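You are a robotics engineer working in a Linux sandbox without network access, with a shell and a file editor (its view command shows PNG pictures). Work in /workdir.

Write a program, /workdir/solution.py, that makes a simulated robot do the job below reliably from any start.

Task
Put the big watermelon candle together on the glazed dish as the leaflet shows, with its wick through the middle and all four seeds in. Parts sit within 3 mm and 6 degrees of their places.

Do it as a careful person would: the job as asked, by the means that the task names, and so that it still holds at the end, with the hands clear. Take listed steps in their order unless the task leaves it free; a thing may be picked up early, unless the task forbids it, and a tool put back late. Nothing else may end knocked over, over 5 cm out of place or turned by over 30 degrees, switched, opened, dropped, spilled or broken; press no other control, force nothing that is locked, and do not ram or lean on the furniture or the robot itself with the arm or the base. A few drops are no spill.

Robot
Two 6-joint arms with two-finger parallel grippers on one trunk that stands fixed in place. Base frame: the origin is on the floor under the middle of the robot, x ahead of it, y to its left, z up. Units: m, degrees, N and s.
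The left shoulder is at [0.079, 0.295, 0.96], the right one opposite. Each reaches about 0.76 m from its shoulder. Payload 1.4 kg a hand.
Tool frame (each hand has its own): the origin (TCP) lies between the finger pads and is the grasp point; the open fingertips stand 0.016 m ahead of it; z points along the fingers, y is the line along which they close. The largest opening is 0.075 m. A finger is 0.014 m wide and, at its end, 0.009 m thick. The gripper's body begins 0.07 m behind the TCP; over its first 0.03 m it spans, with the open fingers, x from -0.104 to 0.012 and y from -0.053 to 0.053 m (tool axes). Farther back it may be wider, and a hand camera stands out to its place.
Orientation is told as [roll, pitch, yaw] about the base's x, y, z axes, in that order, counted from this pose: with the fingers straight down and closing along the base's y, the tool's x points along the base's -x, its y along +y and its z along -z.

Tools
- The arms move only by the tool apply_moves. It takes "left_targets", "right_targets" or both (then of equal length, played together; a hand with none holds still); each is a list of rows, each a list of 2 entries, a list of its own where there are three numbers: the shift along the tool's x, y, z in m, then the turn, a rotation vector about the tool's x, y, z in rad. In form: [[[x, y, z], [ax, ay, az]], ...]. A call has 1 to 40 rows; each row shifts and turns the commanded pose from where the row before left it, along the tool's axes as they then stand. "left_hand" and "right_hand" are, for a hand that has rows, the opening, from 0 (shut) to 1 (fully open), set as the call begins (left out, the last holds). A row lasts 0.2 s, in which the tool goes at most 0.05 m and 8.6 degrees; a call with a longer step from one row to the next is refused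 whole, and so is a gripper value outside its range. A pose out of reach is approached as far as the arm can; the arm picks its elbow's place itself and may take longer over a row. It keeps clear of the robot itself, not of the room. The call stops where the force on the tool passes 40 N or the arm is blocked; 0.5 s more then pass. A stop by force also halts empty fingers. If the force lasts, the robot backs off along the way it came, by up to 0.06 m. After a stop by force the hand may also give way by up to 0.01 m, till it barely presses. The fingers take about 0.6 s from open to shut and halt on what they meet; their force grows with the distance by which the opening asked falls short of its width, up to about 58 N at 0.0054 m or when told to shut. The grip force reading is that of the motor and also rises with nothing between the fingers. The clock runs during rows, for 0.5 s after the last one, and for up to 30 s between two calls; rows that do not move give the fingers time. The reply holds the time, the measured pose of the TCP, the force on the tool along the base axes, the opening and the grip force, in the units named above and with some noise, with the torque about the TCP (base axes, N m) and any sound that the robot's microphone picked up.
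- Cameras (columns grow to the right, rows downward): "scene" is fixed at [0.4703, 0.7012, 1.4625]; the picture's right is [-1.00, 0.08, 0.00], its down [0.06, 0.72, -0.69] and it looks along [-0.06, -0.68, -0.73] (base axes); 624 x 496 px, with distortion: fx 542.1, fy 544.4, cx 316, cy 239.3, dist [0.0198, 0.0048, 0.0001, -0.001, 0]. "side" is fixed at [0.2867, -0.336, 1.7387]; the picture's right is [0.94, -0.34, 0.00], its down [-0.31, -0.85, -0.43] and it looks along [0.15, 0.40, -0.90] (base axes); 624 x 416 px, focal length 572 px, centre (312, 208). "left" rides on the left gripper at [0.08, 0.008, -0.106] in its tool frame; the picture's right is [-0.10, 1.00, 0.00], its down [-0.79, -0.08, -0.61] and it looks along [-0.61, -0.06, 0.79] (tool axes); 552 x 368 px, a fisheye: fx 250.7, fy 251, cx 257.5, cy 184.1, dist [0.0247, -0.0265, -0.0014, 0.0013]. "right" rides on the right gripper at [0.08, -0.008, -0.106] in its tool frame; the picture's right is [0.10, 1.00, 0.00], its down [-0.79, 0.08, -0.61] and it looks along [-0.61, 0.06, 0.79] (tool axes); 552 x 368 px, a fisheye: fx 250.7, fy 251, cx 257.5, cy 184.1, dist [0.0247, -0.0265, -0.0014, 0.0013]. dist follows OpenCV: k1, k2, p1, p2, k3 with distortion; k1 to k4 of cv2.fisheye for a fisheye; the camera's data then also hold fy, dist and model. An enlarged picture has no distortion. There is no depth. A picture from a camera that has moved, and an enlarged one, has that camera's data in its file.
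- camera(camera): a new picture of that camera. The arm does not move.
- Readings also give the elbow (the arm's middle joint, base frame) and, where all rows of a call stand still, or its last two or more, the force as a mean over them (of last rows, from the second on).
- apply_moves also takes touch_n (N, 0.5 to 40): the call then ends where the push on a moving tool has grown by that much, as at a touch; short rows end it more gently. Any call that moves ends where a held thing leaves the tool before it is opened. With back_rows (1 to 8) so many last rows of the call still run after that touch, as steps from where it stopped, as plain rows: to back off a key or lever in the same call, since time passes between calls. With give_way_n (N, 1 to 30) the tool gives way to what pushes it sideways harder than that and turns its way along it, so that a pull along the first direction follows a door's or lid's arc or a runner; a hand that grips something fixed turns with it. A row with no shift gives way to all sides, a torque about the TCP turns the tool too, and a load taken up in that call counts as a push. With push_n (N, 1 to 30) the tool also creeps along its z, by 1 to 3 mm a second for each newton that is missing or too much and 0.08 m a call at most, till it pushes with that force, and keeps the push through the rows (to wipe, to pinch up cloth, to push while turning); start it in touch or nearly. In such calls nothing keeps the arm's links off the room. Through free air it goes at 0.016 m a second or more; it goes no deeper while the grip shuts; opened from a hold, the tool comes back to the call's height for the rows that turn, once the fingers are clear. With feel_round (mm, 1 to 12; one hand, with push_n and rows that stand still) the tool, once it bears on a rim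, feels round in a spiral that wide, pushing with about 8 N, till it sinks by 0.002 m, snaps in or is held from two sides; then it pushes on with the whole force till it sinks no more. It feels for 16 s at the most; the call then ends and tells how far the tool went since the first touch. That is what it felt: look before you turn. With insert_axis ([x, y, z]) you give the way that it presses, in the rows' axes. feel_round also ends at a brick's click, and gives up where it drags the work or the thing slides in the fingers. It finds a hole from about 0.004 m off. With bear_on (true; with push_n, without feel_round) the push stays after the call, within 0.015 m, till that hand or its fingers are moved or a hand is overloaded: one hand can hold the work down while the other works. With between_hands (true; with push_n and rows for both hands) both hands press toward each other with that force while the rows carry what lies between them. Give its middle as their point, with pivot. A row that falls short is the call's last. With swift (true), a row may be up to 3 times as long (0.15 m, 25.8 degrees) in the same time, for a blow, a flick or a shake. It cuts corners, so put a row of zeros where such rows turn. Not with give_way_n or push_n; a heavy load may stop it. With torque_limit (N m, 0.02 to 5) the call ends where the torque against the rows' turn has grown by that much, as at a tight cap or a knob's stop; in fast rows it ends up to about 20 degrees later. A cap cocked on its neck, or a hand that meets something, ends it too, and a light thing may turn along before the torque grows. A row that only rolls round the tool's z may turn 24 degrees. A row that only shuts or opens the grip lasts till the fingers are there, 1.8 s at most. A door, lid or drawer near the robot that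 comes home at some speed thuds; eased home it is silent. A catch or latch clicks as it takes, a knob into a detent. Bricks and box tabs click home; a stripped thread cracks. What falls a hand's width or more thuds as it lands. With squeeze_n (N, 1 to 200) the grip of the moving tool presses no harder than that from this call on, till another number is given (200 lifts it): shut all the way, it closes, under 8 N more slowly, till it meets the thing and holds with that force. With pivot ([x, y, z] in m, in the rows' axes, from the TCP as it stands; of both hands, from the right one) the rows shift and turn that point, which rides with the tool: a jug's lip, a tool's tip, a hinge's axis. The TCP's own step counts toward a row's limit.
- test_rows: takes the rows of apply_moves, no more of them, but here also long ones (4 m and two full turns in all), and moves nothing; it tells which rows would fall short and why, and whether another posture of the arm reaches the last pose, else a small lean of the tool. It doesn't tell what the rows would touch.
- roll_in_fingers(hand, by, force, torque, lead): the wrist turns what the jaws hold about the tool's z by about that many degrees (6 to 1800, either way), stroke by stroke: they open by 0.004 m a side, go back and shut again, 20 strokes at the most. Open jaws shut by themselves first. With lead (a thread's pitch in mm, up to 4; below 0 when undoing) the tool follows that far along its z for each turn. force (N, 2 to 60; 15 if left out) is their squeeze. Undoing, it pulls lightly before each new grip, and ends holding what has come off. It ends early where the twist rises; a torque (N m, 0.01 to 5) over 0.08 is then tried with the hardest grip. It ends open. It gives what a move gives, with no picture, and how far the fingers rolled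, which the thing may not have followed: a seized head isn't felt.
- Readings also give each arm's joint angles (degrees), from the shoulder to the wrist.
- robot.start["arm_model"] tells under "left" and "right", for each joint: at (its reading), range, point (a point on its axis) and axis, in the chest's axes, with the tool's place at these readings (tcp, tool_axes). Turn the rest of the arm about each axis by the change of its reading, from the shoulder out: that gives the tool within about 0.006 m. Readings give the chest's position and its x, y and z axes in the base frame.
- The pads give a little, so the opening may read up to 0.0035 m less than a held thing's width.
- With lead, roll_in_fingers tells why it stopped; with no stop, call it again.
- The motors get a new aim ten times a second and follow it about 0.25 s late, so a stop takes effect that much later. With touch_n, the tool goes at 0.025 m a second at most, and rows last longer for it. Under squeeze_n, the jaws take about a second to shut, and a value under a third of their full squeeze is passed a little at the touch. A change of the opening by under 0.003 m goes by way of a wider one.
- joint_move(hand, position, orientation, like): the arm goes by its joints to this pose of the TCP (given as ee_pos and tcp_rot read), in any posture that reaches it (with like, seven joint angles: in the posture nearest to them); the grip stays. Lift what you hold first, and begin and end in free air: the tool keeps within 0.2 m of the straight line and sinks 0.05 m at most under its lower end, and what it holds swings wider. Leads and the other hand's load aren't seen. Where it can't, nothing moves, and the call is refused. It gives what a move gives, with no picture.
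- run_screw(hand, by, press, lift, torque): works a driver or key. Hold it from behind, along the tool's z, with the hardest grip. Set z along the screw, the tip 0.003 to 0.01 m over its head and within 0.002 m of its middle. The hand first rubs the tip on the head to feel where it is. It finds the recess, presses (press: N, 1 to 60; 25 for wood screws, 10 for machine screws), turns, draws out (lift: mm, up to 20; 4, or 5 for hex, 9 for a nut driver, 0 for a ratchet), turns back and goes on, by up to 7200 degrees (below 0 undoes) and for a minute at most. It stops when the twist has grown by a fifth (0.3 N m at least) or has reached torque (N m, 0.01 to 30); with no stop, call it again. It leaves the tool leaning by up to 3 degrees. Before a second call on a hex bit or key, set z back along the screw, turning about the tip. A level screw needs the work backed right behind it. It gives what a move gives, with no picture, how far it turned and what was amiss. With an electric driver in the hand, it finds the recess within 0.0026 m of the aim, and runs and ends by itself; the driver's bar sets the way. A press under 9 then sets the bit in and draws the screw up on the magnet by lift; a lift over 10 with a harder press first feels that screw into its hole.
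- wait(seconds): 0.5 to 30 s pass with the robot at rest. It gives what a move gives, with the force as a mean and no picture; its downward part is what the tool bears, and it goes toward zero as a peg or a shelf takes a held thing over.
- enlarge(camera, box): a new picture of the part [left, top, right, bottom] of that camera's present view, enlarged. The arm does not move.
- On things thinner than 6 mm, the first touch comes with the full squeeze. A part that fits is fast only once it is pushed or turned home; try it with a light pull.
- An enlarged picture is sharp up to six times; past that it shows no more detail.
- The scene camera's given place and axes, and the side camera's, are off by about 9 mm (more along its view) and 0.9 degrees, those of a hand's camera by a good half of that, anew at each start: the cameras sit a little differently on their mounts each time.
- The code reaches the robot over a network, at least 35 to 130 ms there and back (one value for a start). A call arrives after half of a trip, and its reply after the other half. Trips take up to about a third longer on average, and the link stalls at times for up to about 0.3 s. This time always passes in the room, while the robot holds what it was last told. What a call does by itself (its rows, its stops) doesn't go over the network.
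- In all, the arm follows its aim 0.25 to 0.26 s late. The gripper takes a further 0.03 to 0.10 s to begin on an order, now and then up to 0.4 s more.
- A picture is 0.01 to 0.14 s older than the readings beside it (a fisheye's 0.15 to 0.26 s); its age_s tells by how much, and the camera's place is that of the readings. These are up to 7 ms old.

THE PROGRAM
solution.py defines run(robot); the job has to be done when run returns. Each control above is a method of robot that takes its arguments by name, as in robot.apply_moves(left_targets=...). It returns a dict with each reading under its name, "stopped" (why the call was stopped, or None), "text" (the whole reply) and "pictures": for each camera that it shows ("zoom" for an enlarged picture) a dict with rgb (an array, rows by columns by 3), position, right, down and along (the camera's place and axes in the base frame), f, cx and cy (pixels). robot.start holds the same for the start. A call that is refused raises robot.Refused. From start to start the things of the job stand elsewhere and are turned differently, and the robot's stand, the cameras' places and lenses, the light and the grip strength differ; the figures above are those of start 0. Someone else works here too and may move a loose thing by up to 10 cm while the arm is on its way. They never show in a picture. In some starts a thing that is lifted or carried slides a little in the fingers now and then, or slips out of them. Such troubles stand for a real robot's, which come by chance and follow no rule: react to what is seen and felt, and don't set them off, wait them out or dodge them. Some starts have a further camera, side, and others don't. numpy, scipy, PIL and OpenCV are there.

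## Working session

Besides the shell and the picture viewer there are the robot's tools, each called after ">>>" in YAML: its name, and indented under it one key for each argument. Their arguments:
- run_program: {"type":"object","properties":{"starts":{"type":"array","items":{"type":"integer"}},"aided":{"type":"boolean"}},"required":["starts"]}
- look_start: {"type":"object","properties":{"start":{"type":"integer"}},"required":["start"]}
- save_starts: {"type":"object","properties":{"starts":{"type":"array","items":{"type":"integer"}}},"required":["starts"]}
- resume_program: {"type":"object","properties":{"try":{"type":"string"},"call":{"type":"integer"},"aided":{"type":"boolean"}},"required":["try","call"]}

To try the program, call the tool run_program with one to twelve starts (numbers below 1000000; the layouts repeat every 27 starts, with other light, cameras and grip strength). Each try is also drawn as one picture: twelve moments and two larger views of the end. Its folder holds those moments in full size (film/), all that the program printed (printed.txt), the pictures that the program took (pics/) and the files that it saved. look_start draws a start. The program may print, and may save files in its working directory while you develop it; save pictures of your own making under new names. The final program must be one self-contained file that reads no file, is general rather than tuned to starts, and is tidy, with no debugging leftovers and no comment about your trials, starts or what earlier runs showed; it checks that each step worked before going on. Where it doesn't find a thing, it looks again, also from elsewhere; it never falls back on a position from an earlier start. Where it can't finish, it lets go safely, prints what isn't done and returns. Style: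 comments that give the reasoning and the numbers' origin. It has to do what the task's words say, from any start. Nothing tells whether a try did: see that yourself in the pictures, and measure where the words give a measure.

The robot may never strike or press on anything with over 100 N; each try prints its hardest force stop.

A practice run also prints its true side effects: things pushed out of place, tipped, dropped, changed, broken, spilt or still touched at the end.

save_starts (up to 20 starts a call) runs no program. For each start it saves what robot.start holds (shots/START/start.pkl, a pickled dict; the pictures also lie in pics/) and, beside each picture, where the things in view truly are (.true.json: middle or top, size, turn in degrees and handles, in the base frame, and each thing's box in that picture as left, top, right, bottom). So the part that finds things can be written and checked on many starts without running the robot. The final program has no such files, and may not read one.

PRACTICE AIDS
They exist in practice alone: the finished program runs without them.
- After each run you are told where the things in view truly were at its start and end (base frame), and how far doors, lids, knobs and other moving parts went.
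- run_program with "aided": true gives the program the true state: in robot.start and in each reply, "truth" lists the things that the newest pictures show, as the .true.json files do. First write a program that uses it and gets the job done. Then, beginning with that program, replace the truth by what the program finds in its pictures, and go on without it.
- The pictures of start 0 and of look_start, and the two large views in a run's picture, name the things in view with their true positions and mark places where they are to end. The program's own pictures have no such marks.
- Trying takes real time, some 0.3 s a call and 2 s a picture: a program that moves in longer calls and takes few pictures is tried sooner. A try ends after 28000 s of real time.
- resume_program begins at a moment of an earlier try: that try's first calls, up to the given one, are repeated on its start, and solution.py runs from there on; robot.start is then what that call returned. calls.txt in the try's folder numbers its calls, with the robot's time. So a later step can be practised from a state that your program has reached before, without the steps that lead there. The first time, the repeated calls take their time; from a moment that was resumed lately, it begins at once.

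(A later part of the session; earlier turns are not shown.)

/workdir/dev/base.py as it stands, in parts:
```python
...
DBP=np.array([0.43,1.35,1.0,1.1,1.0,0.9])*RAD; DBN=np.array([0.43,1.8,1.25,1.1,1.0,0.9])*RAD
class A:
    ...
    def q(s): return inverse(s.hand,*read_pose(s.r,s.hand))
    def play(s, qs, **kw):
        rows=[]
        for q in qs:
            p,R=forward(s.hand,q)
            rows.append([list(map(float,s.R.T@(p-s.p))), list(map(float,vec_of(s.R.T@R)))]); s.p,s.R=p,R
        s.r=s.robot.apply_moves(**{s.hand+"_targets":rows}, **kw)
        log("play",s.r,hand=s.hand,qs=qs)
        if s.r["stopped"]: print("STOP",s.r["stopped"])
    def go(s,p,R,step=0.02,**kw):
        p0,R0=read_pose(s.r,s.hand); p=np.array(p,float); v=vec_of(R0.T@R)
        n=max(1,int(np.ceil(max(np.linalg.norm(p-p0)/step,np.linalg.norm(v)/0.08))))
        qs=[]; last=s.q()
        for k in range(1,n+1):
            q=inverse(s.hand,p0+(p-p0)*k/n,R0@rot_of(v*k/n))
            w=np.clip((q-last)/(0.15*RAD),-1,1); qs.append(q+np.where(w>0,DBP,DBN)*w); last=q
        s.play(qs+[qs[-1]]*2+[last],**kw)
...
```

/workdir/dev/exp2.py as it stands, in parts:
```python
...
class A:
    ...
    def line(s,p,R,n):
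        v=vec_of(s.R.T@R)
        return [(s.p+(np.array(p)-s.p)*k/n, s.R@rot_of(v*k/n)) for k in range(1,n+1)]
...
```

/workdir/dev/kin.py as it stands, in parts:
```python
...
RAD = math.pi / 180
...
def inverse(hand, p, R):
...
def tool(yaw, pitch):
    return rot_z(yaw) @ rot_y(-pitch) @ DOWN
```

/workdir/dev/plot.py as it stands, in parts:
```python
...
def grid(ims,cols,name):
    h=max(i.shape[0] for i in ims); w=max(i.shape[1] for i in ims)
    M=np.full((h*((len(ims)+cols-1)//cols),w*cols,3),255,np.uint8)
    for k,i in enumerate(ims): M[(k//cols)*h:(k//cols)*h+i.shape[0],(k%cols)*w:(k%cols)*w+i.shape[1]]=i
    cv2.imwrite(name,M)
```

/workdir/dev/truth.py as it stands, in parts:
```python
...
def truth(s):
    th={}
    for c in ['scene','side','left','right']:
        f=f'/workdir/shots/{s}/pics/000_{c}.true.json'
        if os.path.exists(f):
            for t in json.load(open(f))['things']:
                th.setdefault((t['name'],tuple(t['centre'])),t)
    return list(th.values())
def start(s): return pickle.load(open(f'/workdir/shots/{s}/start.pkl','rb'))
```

View /workdir/start0/pics/000_side.png

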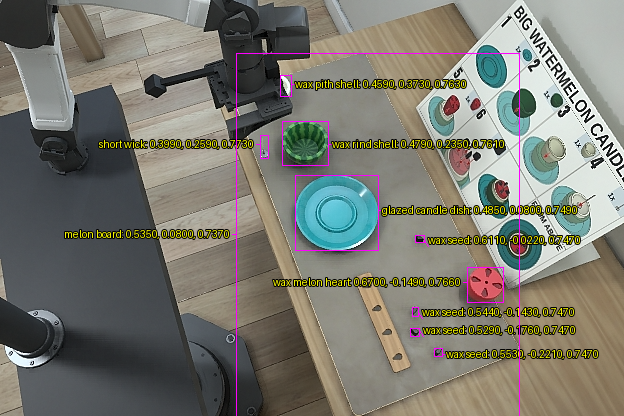

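View /workdir/start0/pics/000_scene.png

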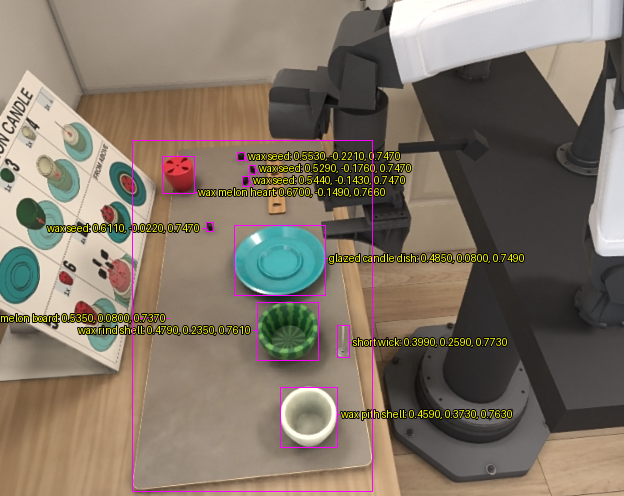

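```bash
cd /workdir/dev; cat truth.py geo1.py geo2.py cal1.py cal2.py mont.py plot.py
```

```text
import json,pickle,os
def truth(s):
    th={}
    for c in ['scene','side','left','right']:
        f=f'/workdir/shots/{s}/pics/000_{c}.true.json'
        if os.path.exists(f):
            for t in json.load(open(f))['things']:
                th.setdefault((t['name'],tuple(t['centre'])),t)
    return list(th.values())
def start(s): return pickle.load(open(f'/workdir/shots/{s}/start.pkl','rb'))
import pickle,cv2,numpy as np
from kin import *
exec(open('cam.py').read())
from scipy.optimize import least_squares
from scipy.ndimage import map_coordinates
from plot import *
def pics(run): return [e for e in pickle.load(open(f'/workdir/runs/{run}/log.pkl','rb')) if e['pictures']]
def V(e): return View(list(e['pictures'].values())[0])
A=np.linspace(0,2*np.pi,240,endpoint=False)
def circ(c,r,z,R=np.eye(3)): return np.array(c)+np.stack([r*np.cos(A),r*np.sin(A),np.full_like(A,z)],1)@R.T
def draw(v,curves,k=2):
    im=cv2.resize(v.rgb[...,::-1],None,fx=k,fy=k,interpolation=cv2.INTER_CUBIC)
    for P in curves:
        for u in v.pix(P)[::2]: cv2.circle(im,(int((u[0]+.5)*k),int((u[1]+.5)*k)),1,(255,0,255),-1)
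    return im
if __name__=='__main__':
    L=pics('006_start7')
    for i in (0,9,10,12): 
        p=list(L[i]['pictures'].values())[0]; print({k:v for k,v in p.items() if k!='rgb'},L[i]['box'])
    p=list(L[8]['pictures'].values())[0]; print({k:v for k,v in p.items() if k!='rgb'})
    ims=[cv2.resize(V(L[i]).rgb[...,::-1],None,fx=1.5,fy=1.5,interpolation=cv2.INTER_CUBIC) for i in (0,1,2,13)]
    for im in ims:
        for x in range(0,624,50): cv2.putText(im,str(x),(int(x*1.5),10),0,0.35,(255,255,0)); 
        for y in range(0,552,50): cv2.putText(im,str(y),(0,int(y*1.5)),0,0.35,(255,255,0))
    grid(ims,2,'/tmp/m.png')
from geo1 import *
import sys
def hullpts(v,P,step=4):
    uv=v.pix(P); idx=cv2.convexHull(uv.astype(np.float32),returnPoints=False)[:,0]
    a,b=idx,np.roll(idx,-1); I=[];J=[];W=[]
    L=np.linalg.norm(uv[b]-uv[a],axis=1); cum=np.r_[0,np.cumsum(L)]
    s=np.arange(0,cum[-1],step); k=np.searchsorted(cum,s,'right')-1
    w=(s-cum[k])/L[k]; t=(uv[b]-uv[a])[k]/L[k][:,None]; n=np.stack([t[:,1],-t[:,0]],1)
    if np.mean(np.sum(n*(uv[a[k]]-uv.mean(0)),1))<0:n=-n
    return a[k],b[k],w,n
def search(img,uv,n,rng):
    t=np.arange(-rng,rng+.01,0.5); pts=uv[:,None]+t[None,:,None]*n[:,None]-0.5
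    pr=np.stack([map_coordinates(img[...,c],[pts[...,1],pts[...,0]],order=1,cval=np.nan) for c in range(3)],-1)
    g=np.linalg.norm(pr[:,2:]-pr[:,:-2],axis=-1); g=np.nan_to_num(g)
    k=np.clip(np.argmax(g*(1-0.5*(t[1:-1]/rng)**2),1),1,g.shape[1]-2); i=np.arange(len(k))
    d=(g[i,k-1]-g[i,k+1])/(2*(g[i,k-1]-2*g[i,k]+g[i,k+1])-1e-9)
    return t[k+1]+np.clip(d,-1,1)*0.5, g[i,k]
def fit(views,model,x0,sig,ranges,minq=2):
    """model(x,i) -> list of ('hull',P) or ('loop',P) or ('seg',P)"""
    x=np.array(x0,float); x0=x.copy(); sig=np.array(sig,float)
    imgs=[cv2.GaussianBlur(cv2.cvtColor(v.rgb.astype(np.float32)/255,cv2.COLOR_RGB2LAB),(0,0),0.8) for v in views]
    for rg in ranges:
        obs=[]
        for i,v in enumerate(views):
            for j,(kind,P) in enumerate(model(x,i)):
                if kind=='hull': a,b,w,n=hullpts(v,P)
                else:
                    a=np.arange(len(P)); b=np.roll(a,-1); uv=v.pix(P); t=uv[b]-uv[a]; t/=np.linalg.norm(t,axis=1)[:,None]+1e-9; n=np.stack([t[:,1],-t[:,0]],1); w=np.full(len(P),.5)
                    if kind=='seg': a,b,n,w=a[:-1],b[:-1],n[:-1],w[:-1]
                uv=v.pix(P[a]*(1-w[:,None])+P[b]*w[:,None]); d,q=search(imgs[i],uv,n,rg); ok=q>minq
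                obs.append((i,j,a[ok],b[ok],w[ok],n[ok],(uv+d[:,None]*n)[ok]))
        def res(y):
            x=x0+y*sig; M=[model(x,i) for i in range(len(views))]
            return np.concatenate([np.sum((views[i].pix(M[i][j][1][a]*(1-w[:,None])+M[i][j][1][b]*w[:,None])-m)*n,1) for i,j,a,b,w,n,m in obs]+[y*0.5])
        r=least_squares(res,(x-x0)/sig,loss='cauchy',f_scale=max(0.4,rg/8),max_nfev=15); x=x0+r.x*sig
    ims=[]
    for i,v in enumerate(views):
        M=model(x,i); ims.append(draw(v,[M[j][1][a]*(1-w[:,None])+M[j][1][b]*w[:,None] for ii,j,a,b,w,n,m in obs if ii==i],1.5))
    print('median res',np.median(np.abs(r.fun)).round(2))
    return x,ims
if __name__=='__main__':
    np.set_printoptions(precision=2,suppress=True,linewidth=200)
    L=pics('006_start7'); L0=pics('006_start14'); out=[]
    for i,c,H,Rm,zs,rs,inner in ((0,[.568,.218,.739],44,45,[0,4,8,13,18,24,30,36],[27,30.5,34,37.5,40.5,43,44.3,45],(44,38)),
                         (1,[.428,.216,.739],48,36.5,[0,2,10,20,30,35,38,42],[24,25.5,28,31,34,36,36.5,36.5],(35.5,30)),
                         (2,[.626,-.196,.739],53.5,28.5,[0,2,10,20,30,35,38,42],[18.5,20,22,24,27,28,28.5,28.5],(27.5,3))):
        v=V(L[i]); 
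        def model(x,_):
            R=rot_of([x[3],x[4],0]); cc=x[:3]; h=x[5]
            P=np.concatenate([circ(cc,r/1e3,z/1e3,R) for r,z in zip(x[8:],zs)]+[circ(cc,Rm/1e3,(h-1)/1e3,R),circ(cc,Rm/1e3,max(zs)/1e3,R),circ(cc,x[6]/1e3,h/1e3,R)])
            return [('hull',P),('loop',circ(cc,x[7]/1e3,h/1e3,R)),('loop',circ(cc,x[6]/1e3,h/1e3,R))]
        x0=np.r_[c,0,0,H,inner,rs]
        x,_=fit([v],model,x0,[.01]*3+[.001]*2+[1e-3]*(3+len(rs)),[60,40,20,10])
        x,ims=fit([v],model,x,[.01]*3+[.02]*2+[.02,1,2]+[2]*len(rs),[10,8,6,4,3,3]); out+=ims
        print(i,x[:3]*1e3,x[3:5]/RAD,x[5:8],list(zip(zs,x[8:].round(1).tolist())))
    grid(out,2,'/tmp/m.png')
from geo2 import *
import io,contextlib,copy
np.set_printoptions(precision=2,suppress=True,linewidth=200)
from truth import truth
def seg(a,b,n): return np.linspace(a,b,n)
def world(D,g):
    x,y=D; c=np.array([x,y,.739]); M=[('hull',np.concatenate([circ(c,.078,g[0]/1e3),circ(c,.075,.021)]))]
    x0,x1,y0,y1=x-.105+g[1]/1e3,x+.205-g[1]/1e3,y-.35+g[1]/1e3,y+.35-g[1]/1e3; z=.739;e=.02
    M+=[('seg',seg([x0,y0+e,z],[x0,y1-e,z],100)),('seg',seg([x1,y0+e,z],[x1,y1-e,z],100)),('seg',seg([x0+e,y0,z],[x1-e,y0,z],50)),('seg',seg([x0+e,y1,z],[x1-e,y1,z],50))]
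    rx,ry,a,b=x+g[2]/1e3,y+g[3]/1e3,g[4]/1e3,g[5]/1e3
    M+=[('hull',np.array([[rx+i*(a-k*.003),ry+j*(b-(1-k)*.003),zz] for i in(-1,1) for j in (-1,1) for k in (0,1) for zz in (.739,.7435)]))]
    return M
def moved(M,v,x):
    R=rot_of(x[3:6]); return [(k,(P-v.p-x[:3])@R+v.p) for k,P in M]   # camera moved by x -> world seen from the nominal camera
out={}
for run,s in (('007_start4',4),('007_start17',17),('007_start20',20)):
    D=[t for t in truth(s) if 'dish' in t['name']][0]['centre'][:2]
    L=[e for e in pics(run) if e['tag']=='cal']; res=[]; ims=[]
    g=np.array([19.5,0.5,0,-210,15,85.])
    for e in L:
        v=V(e); M=world(D,g)
        rgb=v.rgb.astype(int); m=((rgb[...,2]-rgb[...,0]>25)&(rgb[...,1]-rgb[...,0]>25)).astype(np.uint8)
        n,lab,st,ce=cv2.connectedComponentsWithStats(m); u0=v.pix([*D,.755]); k=1+np.argmax([st[i,4]*(np.linalg.norm(ce[i]-u0)<45) for i in range(1,n)])
        a,b=v.ray(u0),v.ray(ce[k]+.5); x=np.r_[0,0,0,np.cross(b,a)]
        with contextlib.redirect_stdout(io.StringIO()):
            x,_=fit([v],lambda x,i:moved(M[:1],v,x),x,[.005]*3+[.03]*3,[10,6,4,3],minq=4)
            x,_=fit([v],lambda x,i:moved(M[:5],v,x),x,[.005]*3+[.03]*3,[14,10,6,4,3,2],minq=2)
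        f=io.StringIO()
        with contextlib.redirect_stdout(f):
            x,im=fit([v],lambda x,i:moved(M[:5],v,x),x,[.01]*3+[.05]*3,[3,2,2],minq=2)
        res.append(dict(hand=e['hand'],pose=e['pose'],p=v.p,R=v.R,x=x,D=D,q=f.getvalue().split()[-1])); ims+=im
    out[s]=res
    print(s); print(np.array([np.r_[r['x'][:3]*1e3,r['x'][3:]/RAD,float(r['q'])] for r in res])[[0,1,2,3,4,5,10,11,12,28,29,30,31,32,33]])
    if s==4: grid([cv2.resize(i,None,fx=.75,fy=.75,interpolation=cv2.INTER_AREA) for i in ims[::10]],3,'/tmp/m.png')
pickle.dump(out,open('cal1.pkl','wb'))
import pickle,numpy as np
from kin import *
from scipy.optimize import least_squares
np.set_printoptions(precision=2,suppress=True,linewidth=200)
out=pickle.load(open('cal1.pkl','rb'))
def lever(h,q):
    a3,a4=q[1]+q[2]-FORE_BEND,q[1]+q[2]+q[3]
    return np.array([math.sin(q[1]),math.sin(a3),math.sin(a4)])
groups={'off':(6,.03),'camp':(3,.005),'camr':(3,.01),'sag':(4,.01),'basep':(3,.004),'baser':(2,.01),'gain':(6,.02),'link':(3,.002),'axes':(6,.01)}
def pred(h,r,P,cp,cR):
    q=r['q6'].copy(); l=lever(h,q)
    q+=P['off']+P['gain']*(q-[0,.5,1.4,1,0,0])
    s=P['sag']; t3=.15*l[2]; t2=.35*l[1]+t3; t1=.6*l[0]+t2
    q[1]+=s[0]*t1;q[2]+=s[1]*t2;q[3]+=s[2]*l[2]; q[4]+=s[3]*q[4]
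    p,R=forward(h,q)
    a3=q[1]+q[2]-FORE_BEND; rad=np.array([math.cos(q[0]),math.sin(q[0]),0]);z=np.array([0,0,1.])
    p=p+P['link'][0]*(math.sin(q[1])*rad+math.cos(q[1])*z)+P['link'][1]*(math.sin(a3)*rad+math.cos(a3)*z)+P['link'][2]*np.cross(z,rad)
    B=rot_of([*P['baser'],0]); b=base_of(h)
    p=b+B@(p-b)+P['basep']; R=B@R
    return p+R@(cp+P['camp']), R@rot_of(P['camr'])@cR
import sys
for use in (['off','camp','camr'],['off','camp','camr','sag'],['off','camp','camr','basep'],['off','camp','camr','basep','baser'],['off','camp','camr','gain'],['off','camp','camr','sag','basep','baser','gain','link']):
  print(use)
  for s,res in out.items():
    for h in ('left','right'):
        E=[r for r in res if r['hand']==h and float(r['q'])<0.27]
        cp=np.mean([r['pose'][1].T@(r['p']-r['pose'][0]) for r in E],0); cR=Rotation.from_matrix([r['pose'][1].T@r['R'] for r in E]).mean().as_matrix()
        for r in E:
            Rt=r['R']@cR.T; r['q6']=inverse(h,r['p']-Rt@cp,Rt)
        def unpack(y):
            P={};k=0
            for g,(n,sg) in groups.items():
                if g in use: P[g]=y[k:k+n]*sg;k+=n
                else: P[g]=np.zeros(n)
            return P
        def err(y):
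            P=unpack(y); o=[]
            for r in E:
                p,R=pred(h,r,P,cp,cR); x=r['x']; w=vec_of(rot_of(x[3:])@r['R']@R.T); lev=r['pose'][0]-r['p']
                o.append(np.r_[(r['p']+x[:3]-p+np.cross(w,lev))*1e3,w/RAD])
            return np.array(o)
        n=sum(groups[g][0] for g in use)
        f=least_squares(lambda y:np.r_[(err(y)/[.6,.6,.6,.12,.12,.12]).ravel(),y],np.zeros(n),loss='soft_l1')
        P=unpack(f.x); e=err(f.x)
        print(' ',s,h[0],len(E),'mad',1.48*np.median(np.abs(e),0),' '.join(f"{g}{(P[g]*(1e3 if g in('camp','basep','link') else 1/RAD if g!='gain' else 100)).round(1)}" for g in use if len(use)<5 and (g not in ('off','camp','camr') or len(use)==3) or len(use)>5 and g in('sag','gain','basep')))
import sys,pickle,cv2,numpy as np
from plot import grid
run=sys.argv[1]; L=[e for e in pickle.load(open(f'/workdir/runs/{run}/log.pkl','rb')) if e['pictures']]
idx=eval(sys.argv[2]) if len(sys.argv)>2 else range(len(L)); cols=int(sys.argv[3]) if len(sys.argv)>3 else 3
ims=[]
for i in idx:
    if i>=len(L): break
    e=L[i]; p=list(e['pictures'].values())[0]; im=p['rgb'][...,::-1].copy()
    cv2.putText(im,f"{i} {e.get('tag')} f{p['f']:.0f}",(4,16),0,0.55,(0,255,255),1); ims.append(im)
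grid(ims,cols,'/tmp/m.png'); print(len(L))
import numpy as np, cv2
COL=[(200,0,0),(0,0,220),(0,150,0),(0,150,200),(200,0,200),(150,150,0),(0,0,0)]
def panel(series,title='',w=700,h=230,dots=True,lines=True):
    im=np.full((h,w,3),255,np.uint8)
    xs=np.concatenate([np.asarray(s[0],float) for s in series]); ys=np.concatenate([np.asarray(s[1],float) for s in series])
    x0,x1,y0,y1=np.nanmin(xs),np.nanmax(xs),np.nanmin(ys),np.nanmax(ys)
    if y1==y0:y1+=1
    if x1==x0:x1+=1
    P=lambda x,y:(int(55+(x-x0)/(x1-x0)*(w-65)),int(h-20-(y-y0)/(y1-y0)*(h-40)))
    for y in np.linspace(y0,y1,5):
        cv2.line(im,P(x0,y),P(x1,y),(225,225,225)); cv2.putText(im,f'{y:.3g}' if abs(y)<10 else f'{y:.2f}',(0,P(x0,y)[1]+4),0,0.38,(0,0,0))
    for x in np.linspace(x0,x1,6):
        cv2.line(im,P(x,y0),P(x,y1),(225,225,225)); cv2.putText(im,f'{x:.3g}',(P(x,y0)[0]-15,h-4),0,0.38,(0,0,0))
    if y0<0<y1: cv2.line(im,P(x0,0),P(x1,0),(120,120,120))
    for i,(x,y) in enumerate(series):
        pts=[P(a,b) for a,b in zip(x,y) if np.isfinite(b)]
        if lines:
            for a,b in zip(pts,pts[1:]): cv2.line(im,a,b,COL[i%7],1,cv2.LINE_AA)
        if dots:
            for a in pts: cv2.circle(im,a,2,COL[i%7],-1)
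    cv2.putText(im,title,(60,14),0,0.5,(0,0,0))
    return im
def grid(ims,cols,name):
    h=max(i.shape[0] for i in ims); w=max(i.shape[1] for i in ims)
    M=np.full((h*((len(ims)+cols-1)//cols),w*cols,3),255,np.uint8)
    for k,i in enumerate(ims): M[(k//cols)*h:(k//cols)*h+i.shape[0],(k%cols)*w:(k%cols)*w+i.shape[1]]=i
    cv2.imwrite(name,M)
```

```bash
cd /workdir/dev; python3 -c "
from truth import *
import numpy as np
for s in range(27):
    T=truth(s)
    if s==0: print(type(T)); print(T if not isinstance(T,dict) else list(T.items())[:12])
" | cut -c1-3000; ls ../shots/0 ../shots/0/pics; cat ../shots/14/pics/*scene.true.json | head -c 3000
```

```text
<class 'list'>
[{'name': 'wax rind shell', 'centre': [0.479, 0.235, 0.761], 'size': [0.09, 0.09, 0.044], 'yaw': 13.0, 'tilt': 0, 'foot_top_z': [0.739, 0.783], 'box': [257, 302, 318, 360]}, {'name': 'wax pith shell', 'centre': [0.459, 0.373, 0.763], 'size': [0.073, 0.073, 0.048], 'yaw': 87.0, 'tilt': 0, 'foot_top_z': [0.739, 0.787], 'box': [280, 387, 337, 447]}, {'name': 'short wick', 'centre': [0.399, 0.259, 0.773], 'size': [0.018, 0.018, 0.068], 'yaw': -52.0, 'tilt': 0, 'foot_top_z': [0.739, 0.807], 'box': [337, 325, 349, 357]}, {'name': 'wax melon heart', 'centre': [0.67, -0.149, 0.766], 'size': [0.057, 0.057, 0.054], 'yaw': 8.0, 'tilt': 0, 'foot_top_z': [0.739, 0.792], 'box': [162, 156, 194, 193]}, {'name': 'wax seed', 'centre': [0.611, -0.022, 0.747], 'size': [0.015, 0.008, 0.016], 'yaw': 136.0, 'tilt': 0, 'foot_top_z': [0.739, 0.755], 'box': [206, 222, 213, 231]}, {'name': 'wax seed', 'centre': [0.544, -0.143, 0.747], 'size': [0.015, 0.008, 0.016], 'yaw': 47.0, 'tilt': 0, 'foot_top_z': [0.739, 0.755], 'box': [242, 176, 249, 186]}, {'name': 'wax seed', 'centre': [0.529, -0.176, 0.747], 'size': [0.015, 0.008,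 0.016], 'yaw': -54.0, 'tilt': 0, 'foot_top_z': [0.739, 0.755], 'box': [249, 165, 255, 174]}, {'name': 'wax seed', 'centre': [0.553, -0.221, 0.747], 'size': [0.015, 0.008, 0.016], 'yaw': -162.0, 'tilt': 0, 'foot_top_z': [0.739, 0.755], 'box': [237, 152, 244, 160]}, {'name': 'glazed candle dish', 'centre': [0.485, 0.08, 0.749], 'size': [0.156, 0.156, 0.021], 'yaw': -90.0, 'tilt': 0, 'foot_top_z': [0.739, 0.76], 'box': [234, 225, 325, 295]}, {'name': 'melon board', 'centre': [0.535, 0.08, 0.737], 'size': [0.7, 0.31, 0.014], 'yaw': -90.0, 'tilt': 0, 'foot_top_z': [0.73, 0.744], 'box': [132, 140, 372, 491]}]
../shots/0:
pics
start.pkl

../shots/0/pics:
000_left.json
000_left.png
000_left.true.json
000_right.json
000_right.png
000_right.true.json
000_scene.json
000_scene.png
000_scene.true.json
000_side.json
000_side.png
000_side.true.json
{"time_s": 0.0, "things": [{"name": "wax rind shell", "centre": [0.434, 0.28, 0.761], "size": [0.09, 0.09, 0.044], "yaw": -23.0, "tilt": 0, "foot_top_z": [0.739, 0.783], "box": [371, 328, 439, 394]}, {"name": "wax pith shell", "centre": [0.302, 0.221, 0.763], "size": [0.073, 0.073, 0.048], "yaw": 1.0, "tilt": 0, "foot_top_z": [0.739, 0.787], "box": [401, 253, 451, 304]}, {"name": "short wick", "centre": [0.53, 0.305, 0.773], "size": [0.018, 0.018, 0.068], "yaw": -179.0, "tilt": 0, "foot_top_z": [0.739, 0.807], "box": [365, 413, 379, 440]}, {"name": "wax melon heart", "centre": [0.374, -0.327, 0.755], "size": [0.057, 0.057, 0.054], "yaw": -136.0, "tilt": 75, "foot_top_z": [0.714, 0.796], "box": [142, 126, 181, 163]}, {"name": "wax seed", "centre": [0.382, 0.186, 0.747], "size": [0.015, 0.008, 0.016], "yaw": 31.0, "tilt": 0, "foot_top_z": [0.739, 0.755], "box": [369, 301, 376, 314]}, {"name": "wax seed", "centre": [0.429, -0.143, 0.747], "size":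 [0.015, 0.008, 0.016], "yaw": 13.0, "tilt": 0, "foot_top_z": [0.739, 0.755], "box": [202, 210, 210, 220]}, {"name": "wax seed", "centre": [0.523, -0.189, 0.747], "size": [0.015, 0.008, 0.016], "yaw": 164.0, "tilt": 0, "foot_top_z": [0.739, 0.755], "box": [141, 227, 151, 237]}, {"name": "wax seed", "centre": [0.494, -0.227, 0.747], "size": [0.015, 0.008, 0.016], "yaw": -177.0, "tilt": 0, "foot_top_z": [0.739, 0.755], "box": [141, 206, 150, 216]}, {"name": "glazed candle dish", "centre": [0.385, 0.08, 0.749], "size": [0.156, 0.156, 0.021], "yaw": -90.0, "tilt": 0, "foot_top_z": [0.739, 0.76], "box": [270, 228, 369, 308]}, {"name": "melon board", "centre": [0.435, 0.08, 0.737], "size": [0.7, 0.31, 0.014], "yaw": -90.0, "tilt": 0, "foot_top_z": [0.73, 0.744], "box": [87, 143, 548, 499]}, {"name": "melon leaflet", "centre": [0.71, 0.122, 0.863], "size": [0.42, 0.193, 0.265], "yaw": -89.0, "tilt": 0, "foot_top_z": [0.73, 0.995], "box": [-10, 271, 347, 500]}]}
```

```bash
cd /workdir/dev; cat > lay.py <<'E'
from truth import *
import numpy as np, cv2
from plot import grid
ims=[]
for s in range(27):
    T=truth(s); im=np.full((300,480,3),255,np.uint8); k=480
    P=lambda x,y:(int(240-y*k),int(300-(x-0.2)*k))
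    for t in T:
        c=t['centre']; n=t['name']
        if 'board' in n or 'leaflet' in n:
            a,b=t['size'][1]/2,t['size'][0]/2; cv2.rectangle(im,P(c[0]-a,c[1]-b),P(c[0]+a,c[1]+b),(150,150,150))
        else:
            col={'rind':(0,130,0),'pith':(0,200,200),'wick':(255,0,255),'heart':(0,0,255),'seed':(0,0,0),'dish':(200,200,0)}
            cc=[v for kk,v in col.items() if kk in n][0]
            cv2.circle(im,P(*c[:2]),int(t['size'][0]/2*k),cc,-1 if t['tilt']>5 or 'seed' in n else 1)
            if 'seed' in n: a=np.radians(t['yaw']); cv2.line(im,P(*c[:2]),P(c[0]+.02*np.cos(a),c[1]+.02*np.sin(a)),cc)
            if 'dish' in n: cv2.rectangle(im,P(c[0]-.085,c[1]-.225),P(c[0]+.085,c[1]-.195),(0,120,200))
    for y in (.3,-.3): cv2.circle(im,P(.06,y),int(.483*k),(230,230,230)); cv2.circle(im,P(.06,y),int(.62*k),(230,210,210))
    cv2.putText(im,str(s),(5,15),0,.5,(0,0,0)); ims.append(im)
grid(ims,4,'/tmp/m.png')
E
python3 lay.py
```

```text
(no output)
```

View /tmp/m.png

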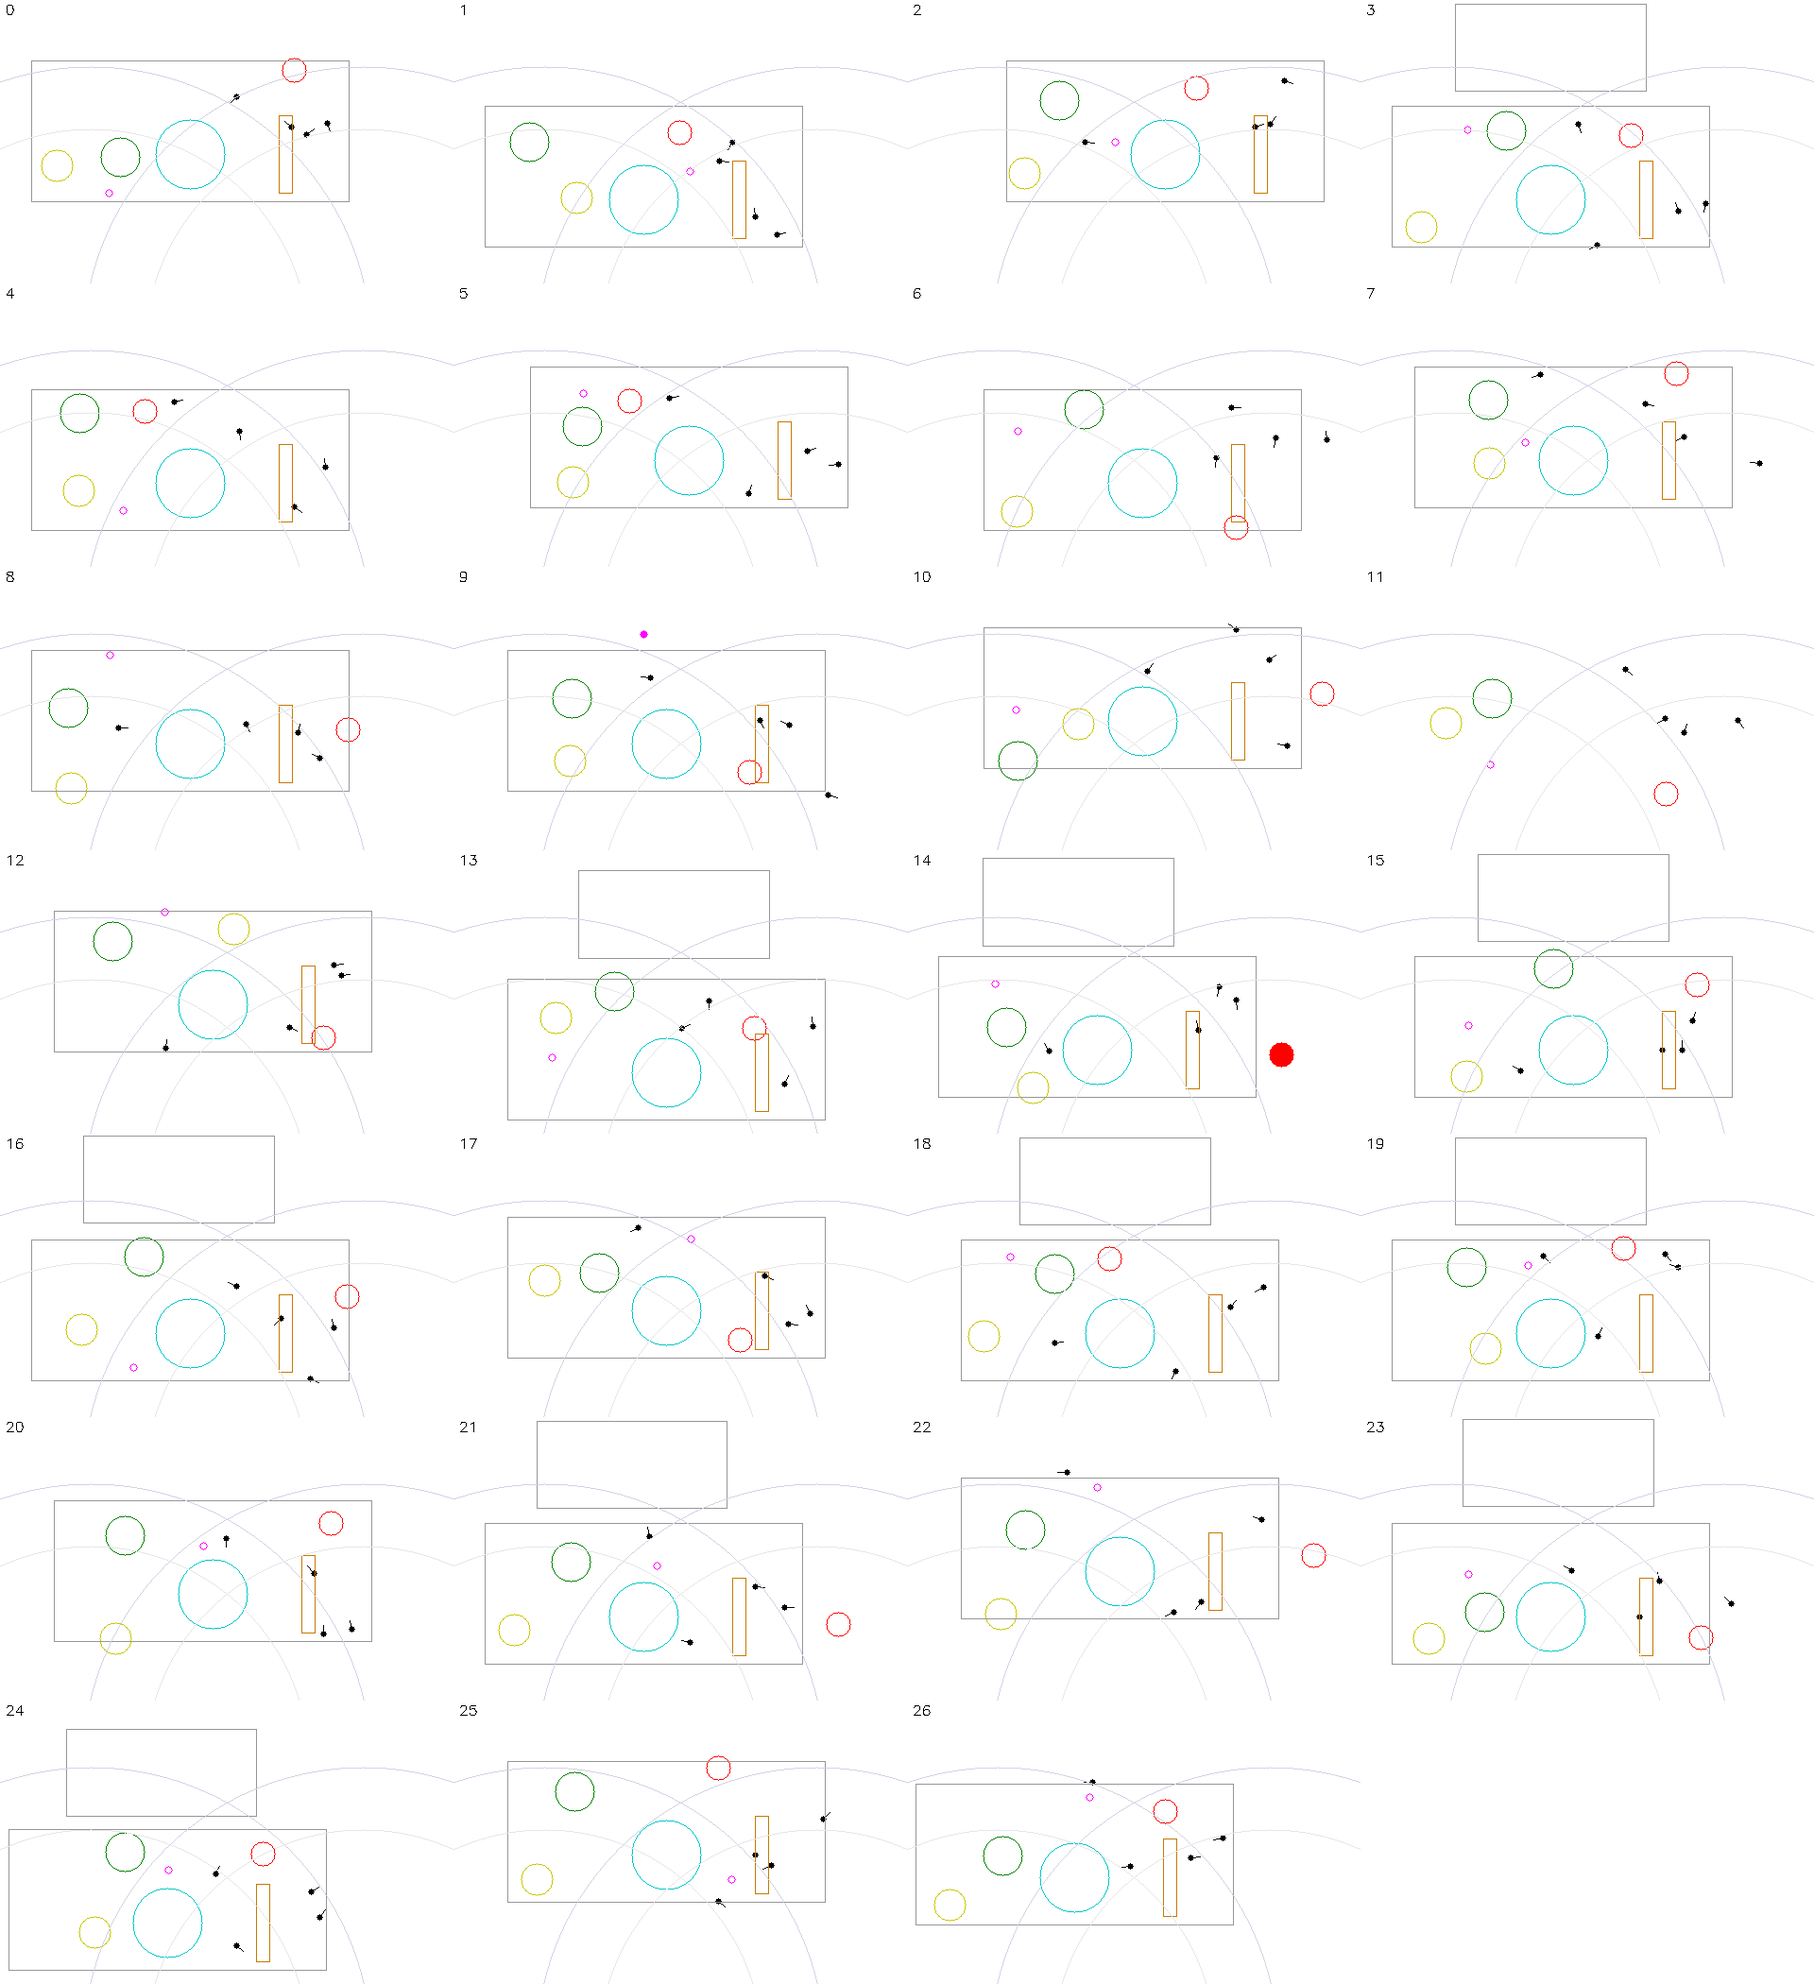

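```bash
cd /workdir/dev; cat exp3.py | head -60; ls ../runs; python3 - <<'E'
from truth import *
import numpy as np, cv2
from plot import grid
P=np.array([start(s)['left_ee_pos']+start(s)['right_ee_pos'] for s in range(27)]); print(P.min(0),P.max(0))
ims=[cv2.resize(start(s)['pictures']['left']['rgb'][...,::-1],None,fx=.62,fy=.62,interpolation=cv2.INTER_AREA) for s in range(0,25)]
grid(ims,5,'/tmp/m.png')
E
```

```text
def main(robot):
    T=things(robot); a=A(robot,"left"); b=A(robot,"right")
    if T["heart"][0]["tilt"]==0:
        v=View(robot.start["pictures"]["scene"])
        for n,rad in (("rind",.05),("pith",.045),("heart",.04),("wick",.04),("dish",.06),("dish",.085)):
            a.zoom(T[n][0]["centre"],rad,n,v,"scene")
        for t in T["seed"][:2]: a.zoom(t["centre"],.025,"seed",v,"scene")
        D=np.array(T["dish"][0]["centre"])
        a.go(D+[0,0,0.2],tool(-30*RAD,10*RAD)); a.go(D+[0,0,0.08],tool(-30*RAD,10*RAD)); a.shot("dish"); a.zoom(D,.1,"dish"); a.zoom(a.view().p+a.view().R[:,2],2,"all")
        a.go(D+[0,0,0.03],tool(-30*RAD,10*RAD),left_hand=0.1); a.shot("dish"); a.zoom(D,.06,"dish"); a.zoom(read_pose(a.r,"left")[0],.025,"tips")
    else:
        H=np.array(T["heart"][0]["centre"])
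        b.go(H+[0,0,0.15],tool(0,0)); b.go(H+[0,0,0.15],tool(-85*RAD,20*RAD)); b.go(H+[0,0.03,0.065],tool(-85*RAD,30*RAD)); b.shot("heart"); b.zoom(H,.04,"under")
        b.go(H+[0,0,0.15],tool(-85*RAD,20*RAD)); b.go(H+[0,0,0.15],tool(0,0)); b.go(H+[0,0,0.15],tool(85*RAD,20*RAD)); b.go(H+[0,-0.03,0.065],tool(85*RAD,30*RAD)); b.shot("heart"); b.zoom(H,.04,"top")
        b.go(H+[0,0,0.15],tool(85*RAD,20*RAD)); b.go(H+[0,0,0.15],tool(0,0))
        S=np.array(sorted(T["seed"],key=lambda t:np.hypot(t["centre"][0]-.43,t["centre"][1]+.14))[0]["centre"])
        b.go(S+[0,0,0.12],tool(20*RAD,5*RAD)); b.go(S+[-0.0,0,0.03],tool(20*RAD,5*RAD)); b.shot("seed"); b.zoom(S,.02,"seed")
        b.go(S+[0.0,0,0.03],tool(70*RAD,5*RAD));  b.zoom(S,.02,"seed")
        b.go(S+[0.0,0,0.03],tool(-30*RAD,5*RAD));  b.zoom(S,.02,"seed")
003_start0
004_start0
005_start0
005_start1
005_start2
006_start14
006_start7
007_start17
007_start20
007_start4
008_start19
[ 0.25    0.0765  0.9534  0.2516 -0.4917  0.9532] [ 0.3624  0.5397  1.025   0.3473 -0.0361  1.0158]
```

View /tmp/m.png

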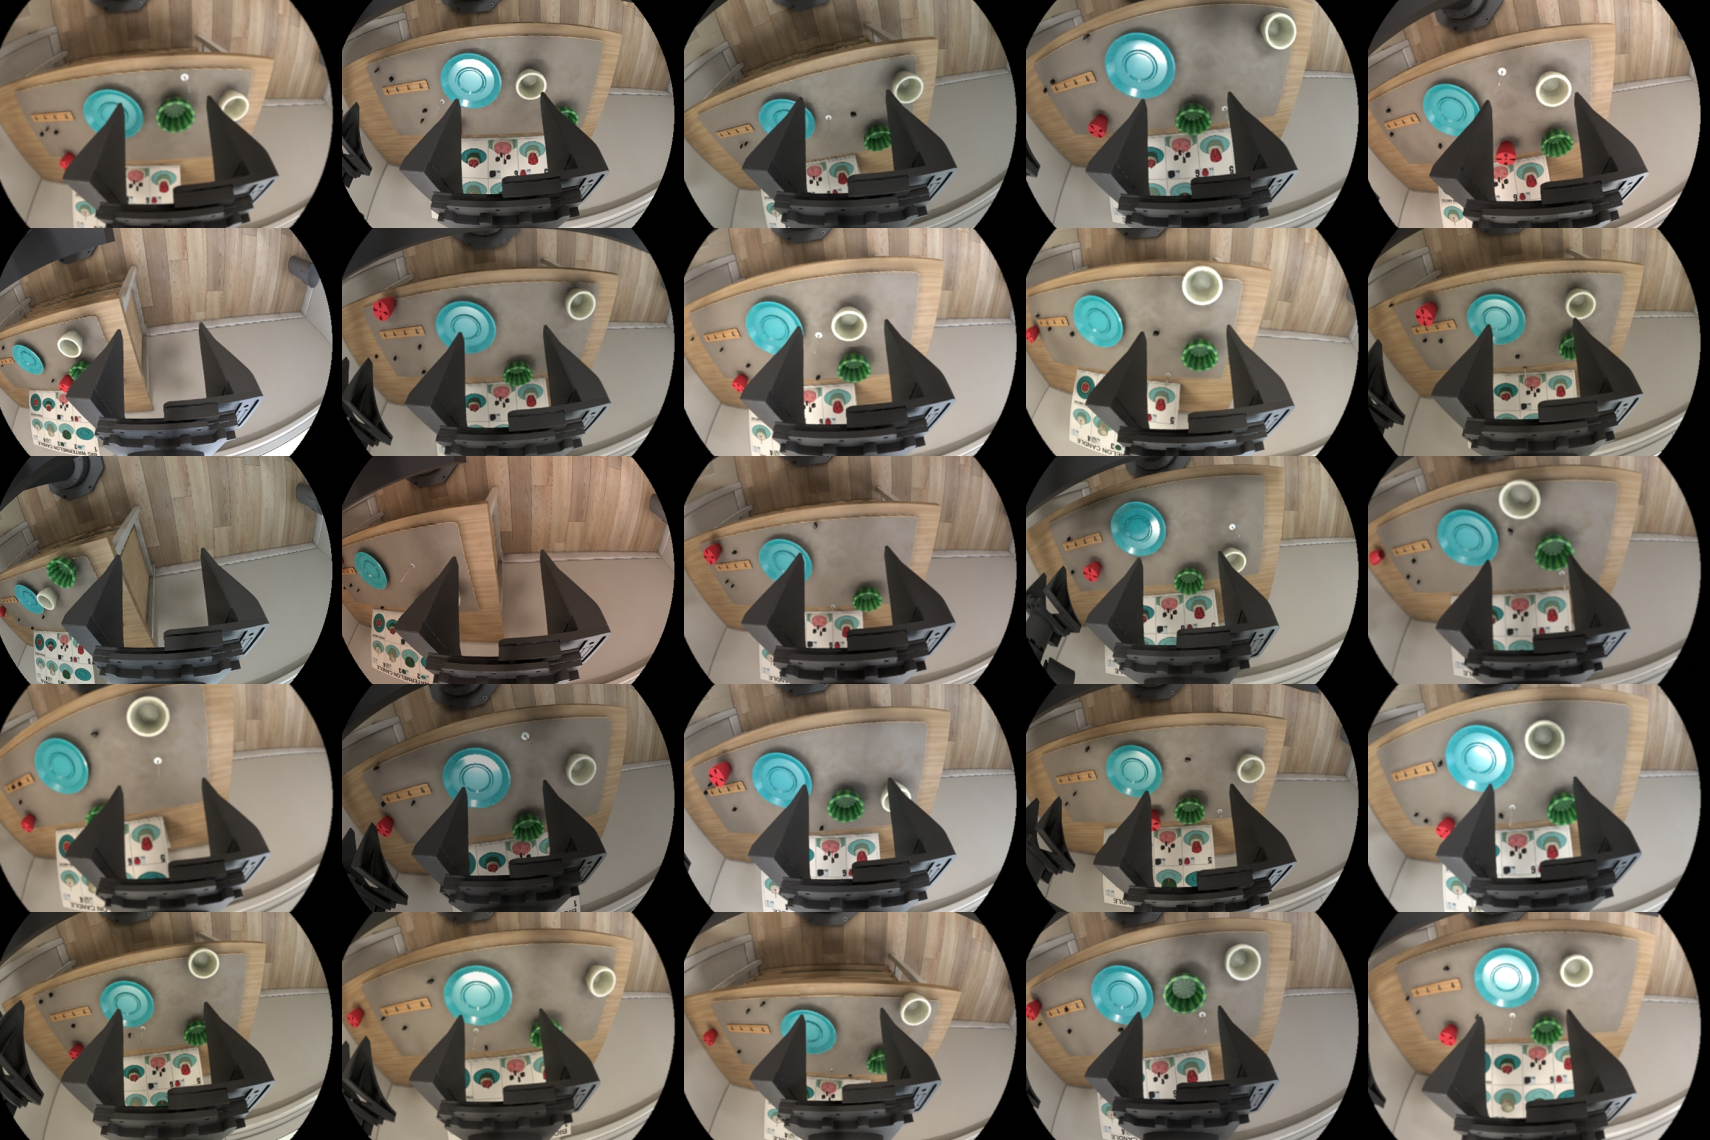

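```bash
cd /workdir/dev; cat > exp6.py <<'E'
def main(robot):
    rng=np.random.default_rng(1)
    for hand,yaw in (("right",75),):
        a=A(robot,hand); P=np.array([0.43,0.0,0.90]); R=tool(yaw*RAD,15*RAD)
        a.go(P+[0,0,0.03],R); a.go(P,R); D={}
        for sg in (1,-1,1):
            q0=a.q(); B=DBP if sg>0 else -DBN; out=[]
            for k in range(22):
                c=q0+B+sg*(k*0.07-0.45)*RAD; a.play([c]*3); out.append(((c-q0)/RAD,(a.q()-q0)/RAD))
            D.setdefault("stair",[]).append(out); a.play([a.q()])
        for hold in (2,4,7):
            out=[]; a.go(P,R); qc=a.q()
            for k in range(30):
                q0=a.q(); dq=rng.uniform(-.6,.6,6)*RAD-0.4*(q0-qc); 
                a.play([q0+dq+np.where(dq>0,DBP,-DBN)]*hold+[q0+dq]); out.append((dq/RAD,(a.q()-q0)/RAD))
            D[hold]=out
        out=[]; qa=inverse(hand,P+[0,0,.012],R); qb=inverse(hand,P,R)
        for k in range(8):
            for u,v in ((qb,qa),(qa,qb)):
                L=np.where(v>u,DBP,-DBN)*(abs(v-u)>0.05*RAD)
                a.play([u+(v-u)*t+L for t in (0,.25,.5,.75,1,1,1)]+[v]); out.append((a.q()-v)/RAD)
        D["rep"]=out
        pickle.dump(D,open("d.pkl","wb"))
E
cat kin.py cam.py base.py exp6.py > ../solution.py
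```

```text
(no output)
```

>>> run_program:
  starts: [4,17]
  aided: true

```text
start 4: the program ran to its end; ended at 283 s after 180 calls; force stops 0; side effects: none; picture: runs/009_start4/film.png
truly, at the start (base frame, m): wax rind shell middle [0.539, 0.325, 0.761], turned -54.0 degrees; wax pith shell middle [0.368, 0.327, 0.763], turned 36.0 degrees; short wick middle [0.323, 0.229, 0.773], turned 36.0 degrees; wax melon heart middle [0.543, 0.181, 0.766], turned 119.0 degrees; wax seed middle [0.564, 0.116, 0.747], turned -78.0 degrees; wax seed middle [0.5, -0.028, 0.747], turned -173.0 degrees; wax seed middle [0.332, -0.149, 0.747], turned -127.0 degrees; wax seed middle [0.419, -0.217, 0.747], turned 6.0 degrees; glazed candle dish middle [0.385, 0.08, 0.749], turned -90.0 degrees; melon board middle [0.435, 0.08, 0.737], turned -90.0 degrees
truly, at the end (base frame, m): wax rind shell middle [0.539, 0.325, 0.761], turned -54.0 degrees; wax pith shell middle [0.368, 0.327, 0.763], turned 36.0 degrees; short wick middle [0.323, 0.229, 0.773], turned 36.0 degrees; wax melon heart middle [0.543, 0.181, 0.766], turned 119.0 degrees; wax seed middle [0.564, 0.116, 0.747], turned -78.0 degrees; wax seed middle [0.5, -0.028, 0.747], turned -173.0 degrees; wax seed middle [0.332, -0.149, 0.747], turned -127.0 degrees; wax seed middle [0.419, -0.217, 0.747], turned 6.0 degrees; glazed candle dish middle [0.385, 0.08, 0.749], turned -90.0 degrees; melon board middle [0.435, 0.08, 0.737], turned -90.0 degrees; melon leaflet middle [0.72, 0.08, 0.863], turned -90.0 degrees

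start 17: the program ran to its end; ended at 271 s after 180 calls; force stops 0; side effects: none; picture: runs/009_start17/film.png
truly, at the start (base frame, m): wax rind shell middle [0.517, 0.178, 0.761], turned -171.0 degrees; wax pith shell middle [0.502, 0.3, 0.763], turned -34.0 degrees; short wick middle [0.593, -0.024, 0.773], turned 119.0 degrees; wax melon heart middle [0.37, -0.133, 0.766], turned 16.0 degrees; wax seed middle [0.618, 0.092, 0.747], turned 117.0 degrees; wax seed middle [0.512, -0.187, 0.747], turned -115.0 degrees; wax seed middle [0.405, -0.239, 0.747], turned -97.0 degrees; wax seed middle [0.429, -0.287, 0.747], turned 27.0 degrees; glazed candle dish middle [0.435, 0.03, 0.749], turned -90.0 degrees; melon board middle [0.485, 0.03, 0.737], turned -90.0 degrees
truly, at the end (base frame, m): wax rind shell middle [0.517, 0.178, 0.761], turned -171.0 degrees; wax pith shell middle [0.502, 0.3, 0.763], turned -34.0 degrees; short wick middle [0.593, -0.024, 0.773], turned 119.0 degrees; wax melon heart middle [0.37, -0.133, 0.766], turned 16.0 degrees; wax seed middle [0.618, 0.092, 0.747], turned 117.0 degrees; wax seed middle [0.512, -0.187, 0.747], turned -115.0 degrees; wax seed middle [0.405, -0.239, 0.747], turned -97.0 degrees; wax seed middle [0.429, -0.287, 0.747], turned 27.0 degrees; glazed candle dish middle [0.435, 0.03, 0.749], turned -90.0 degrees; melon board middle [0.485, 0.03, 0.737], turned -90.0 degrees; melon leaflet middle [0.764, 0.055, 0.863], turned -93.0 degrees
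```

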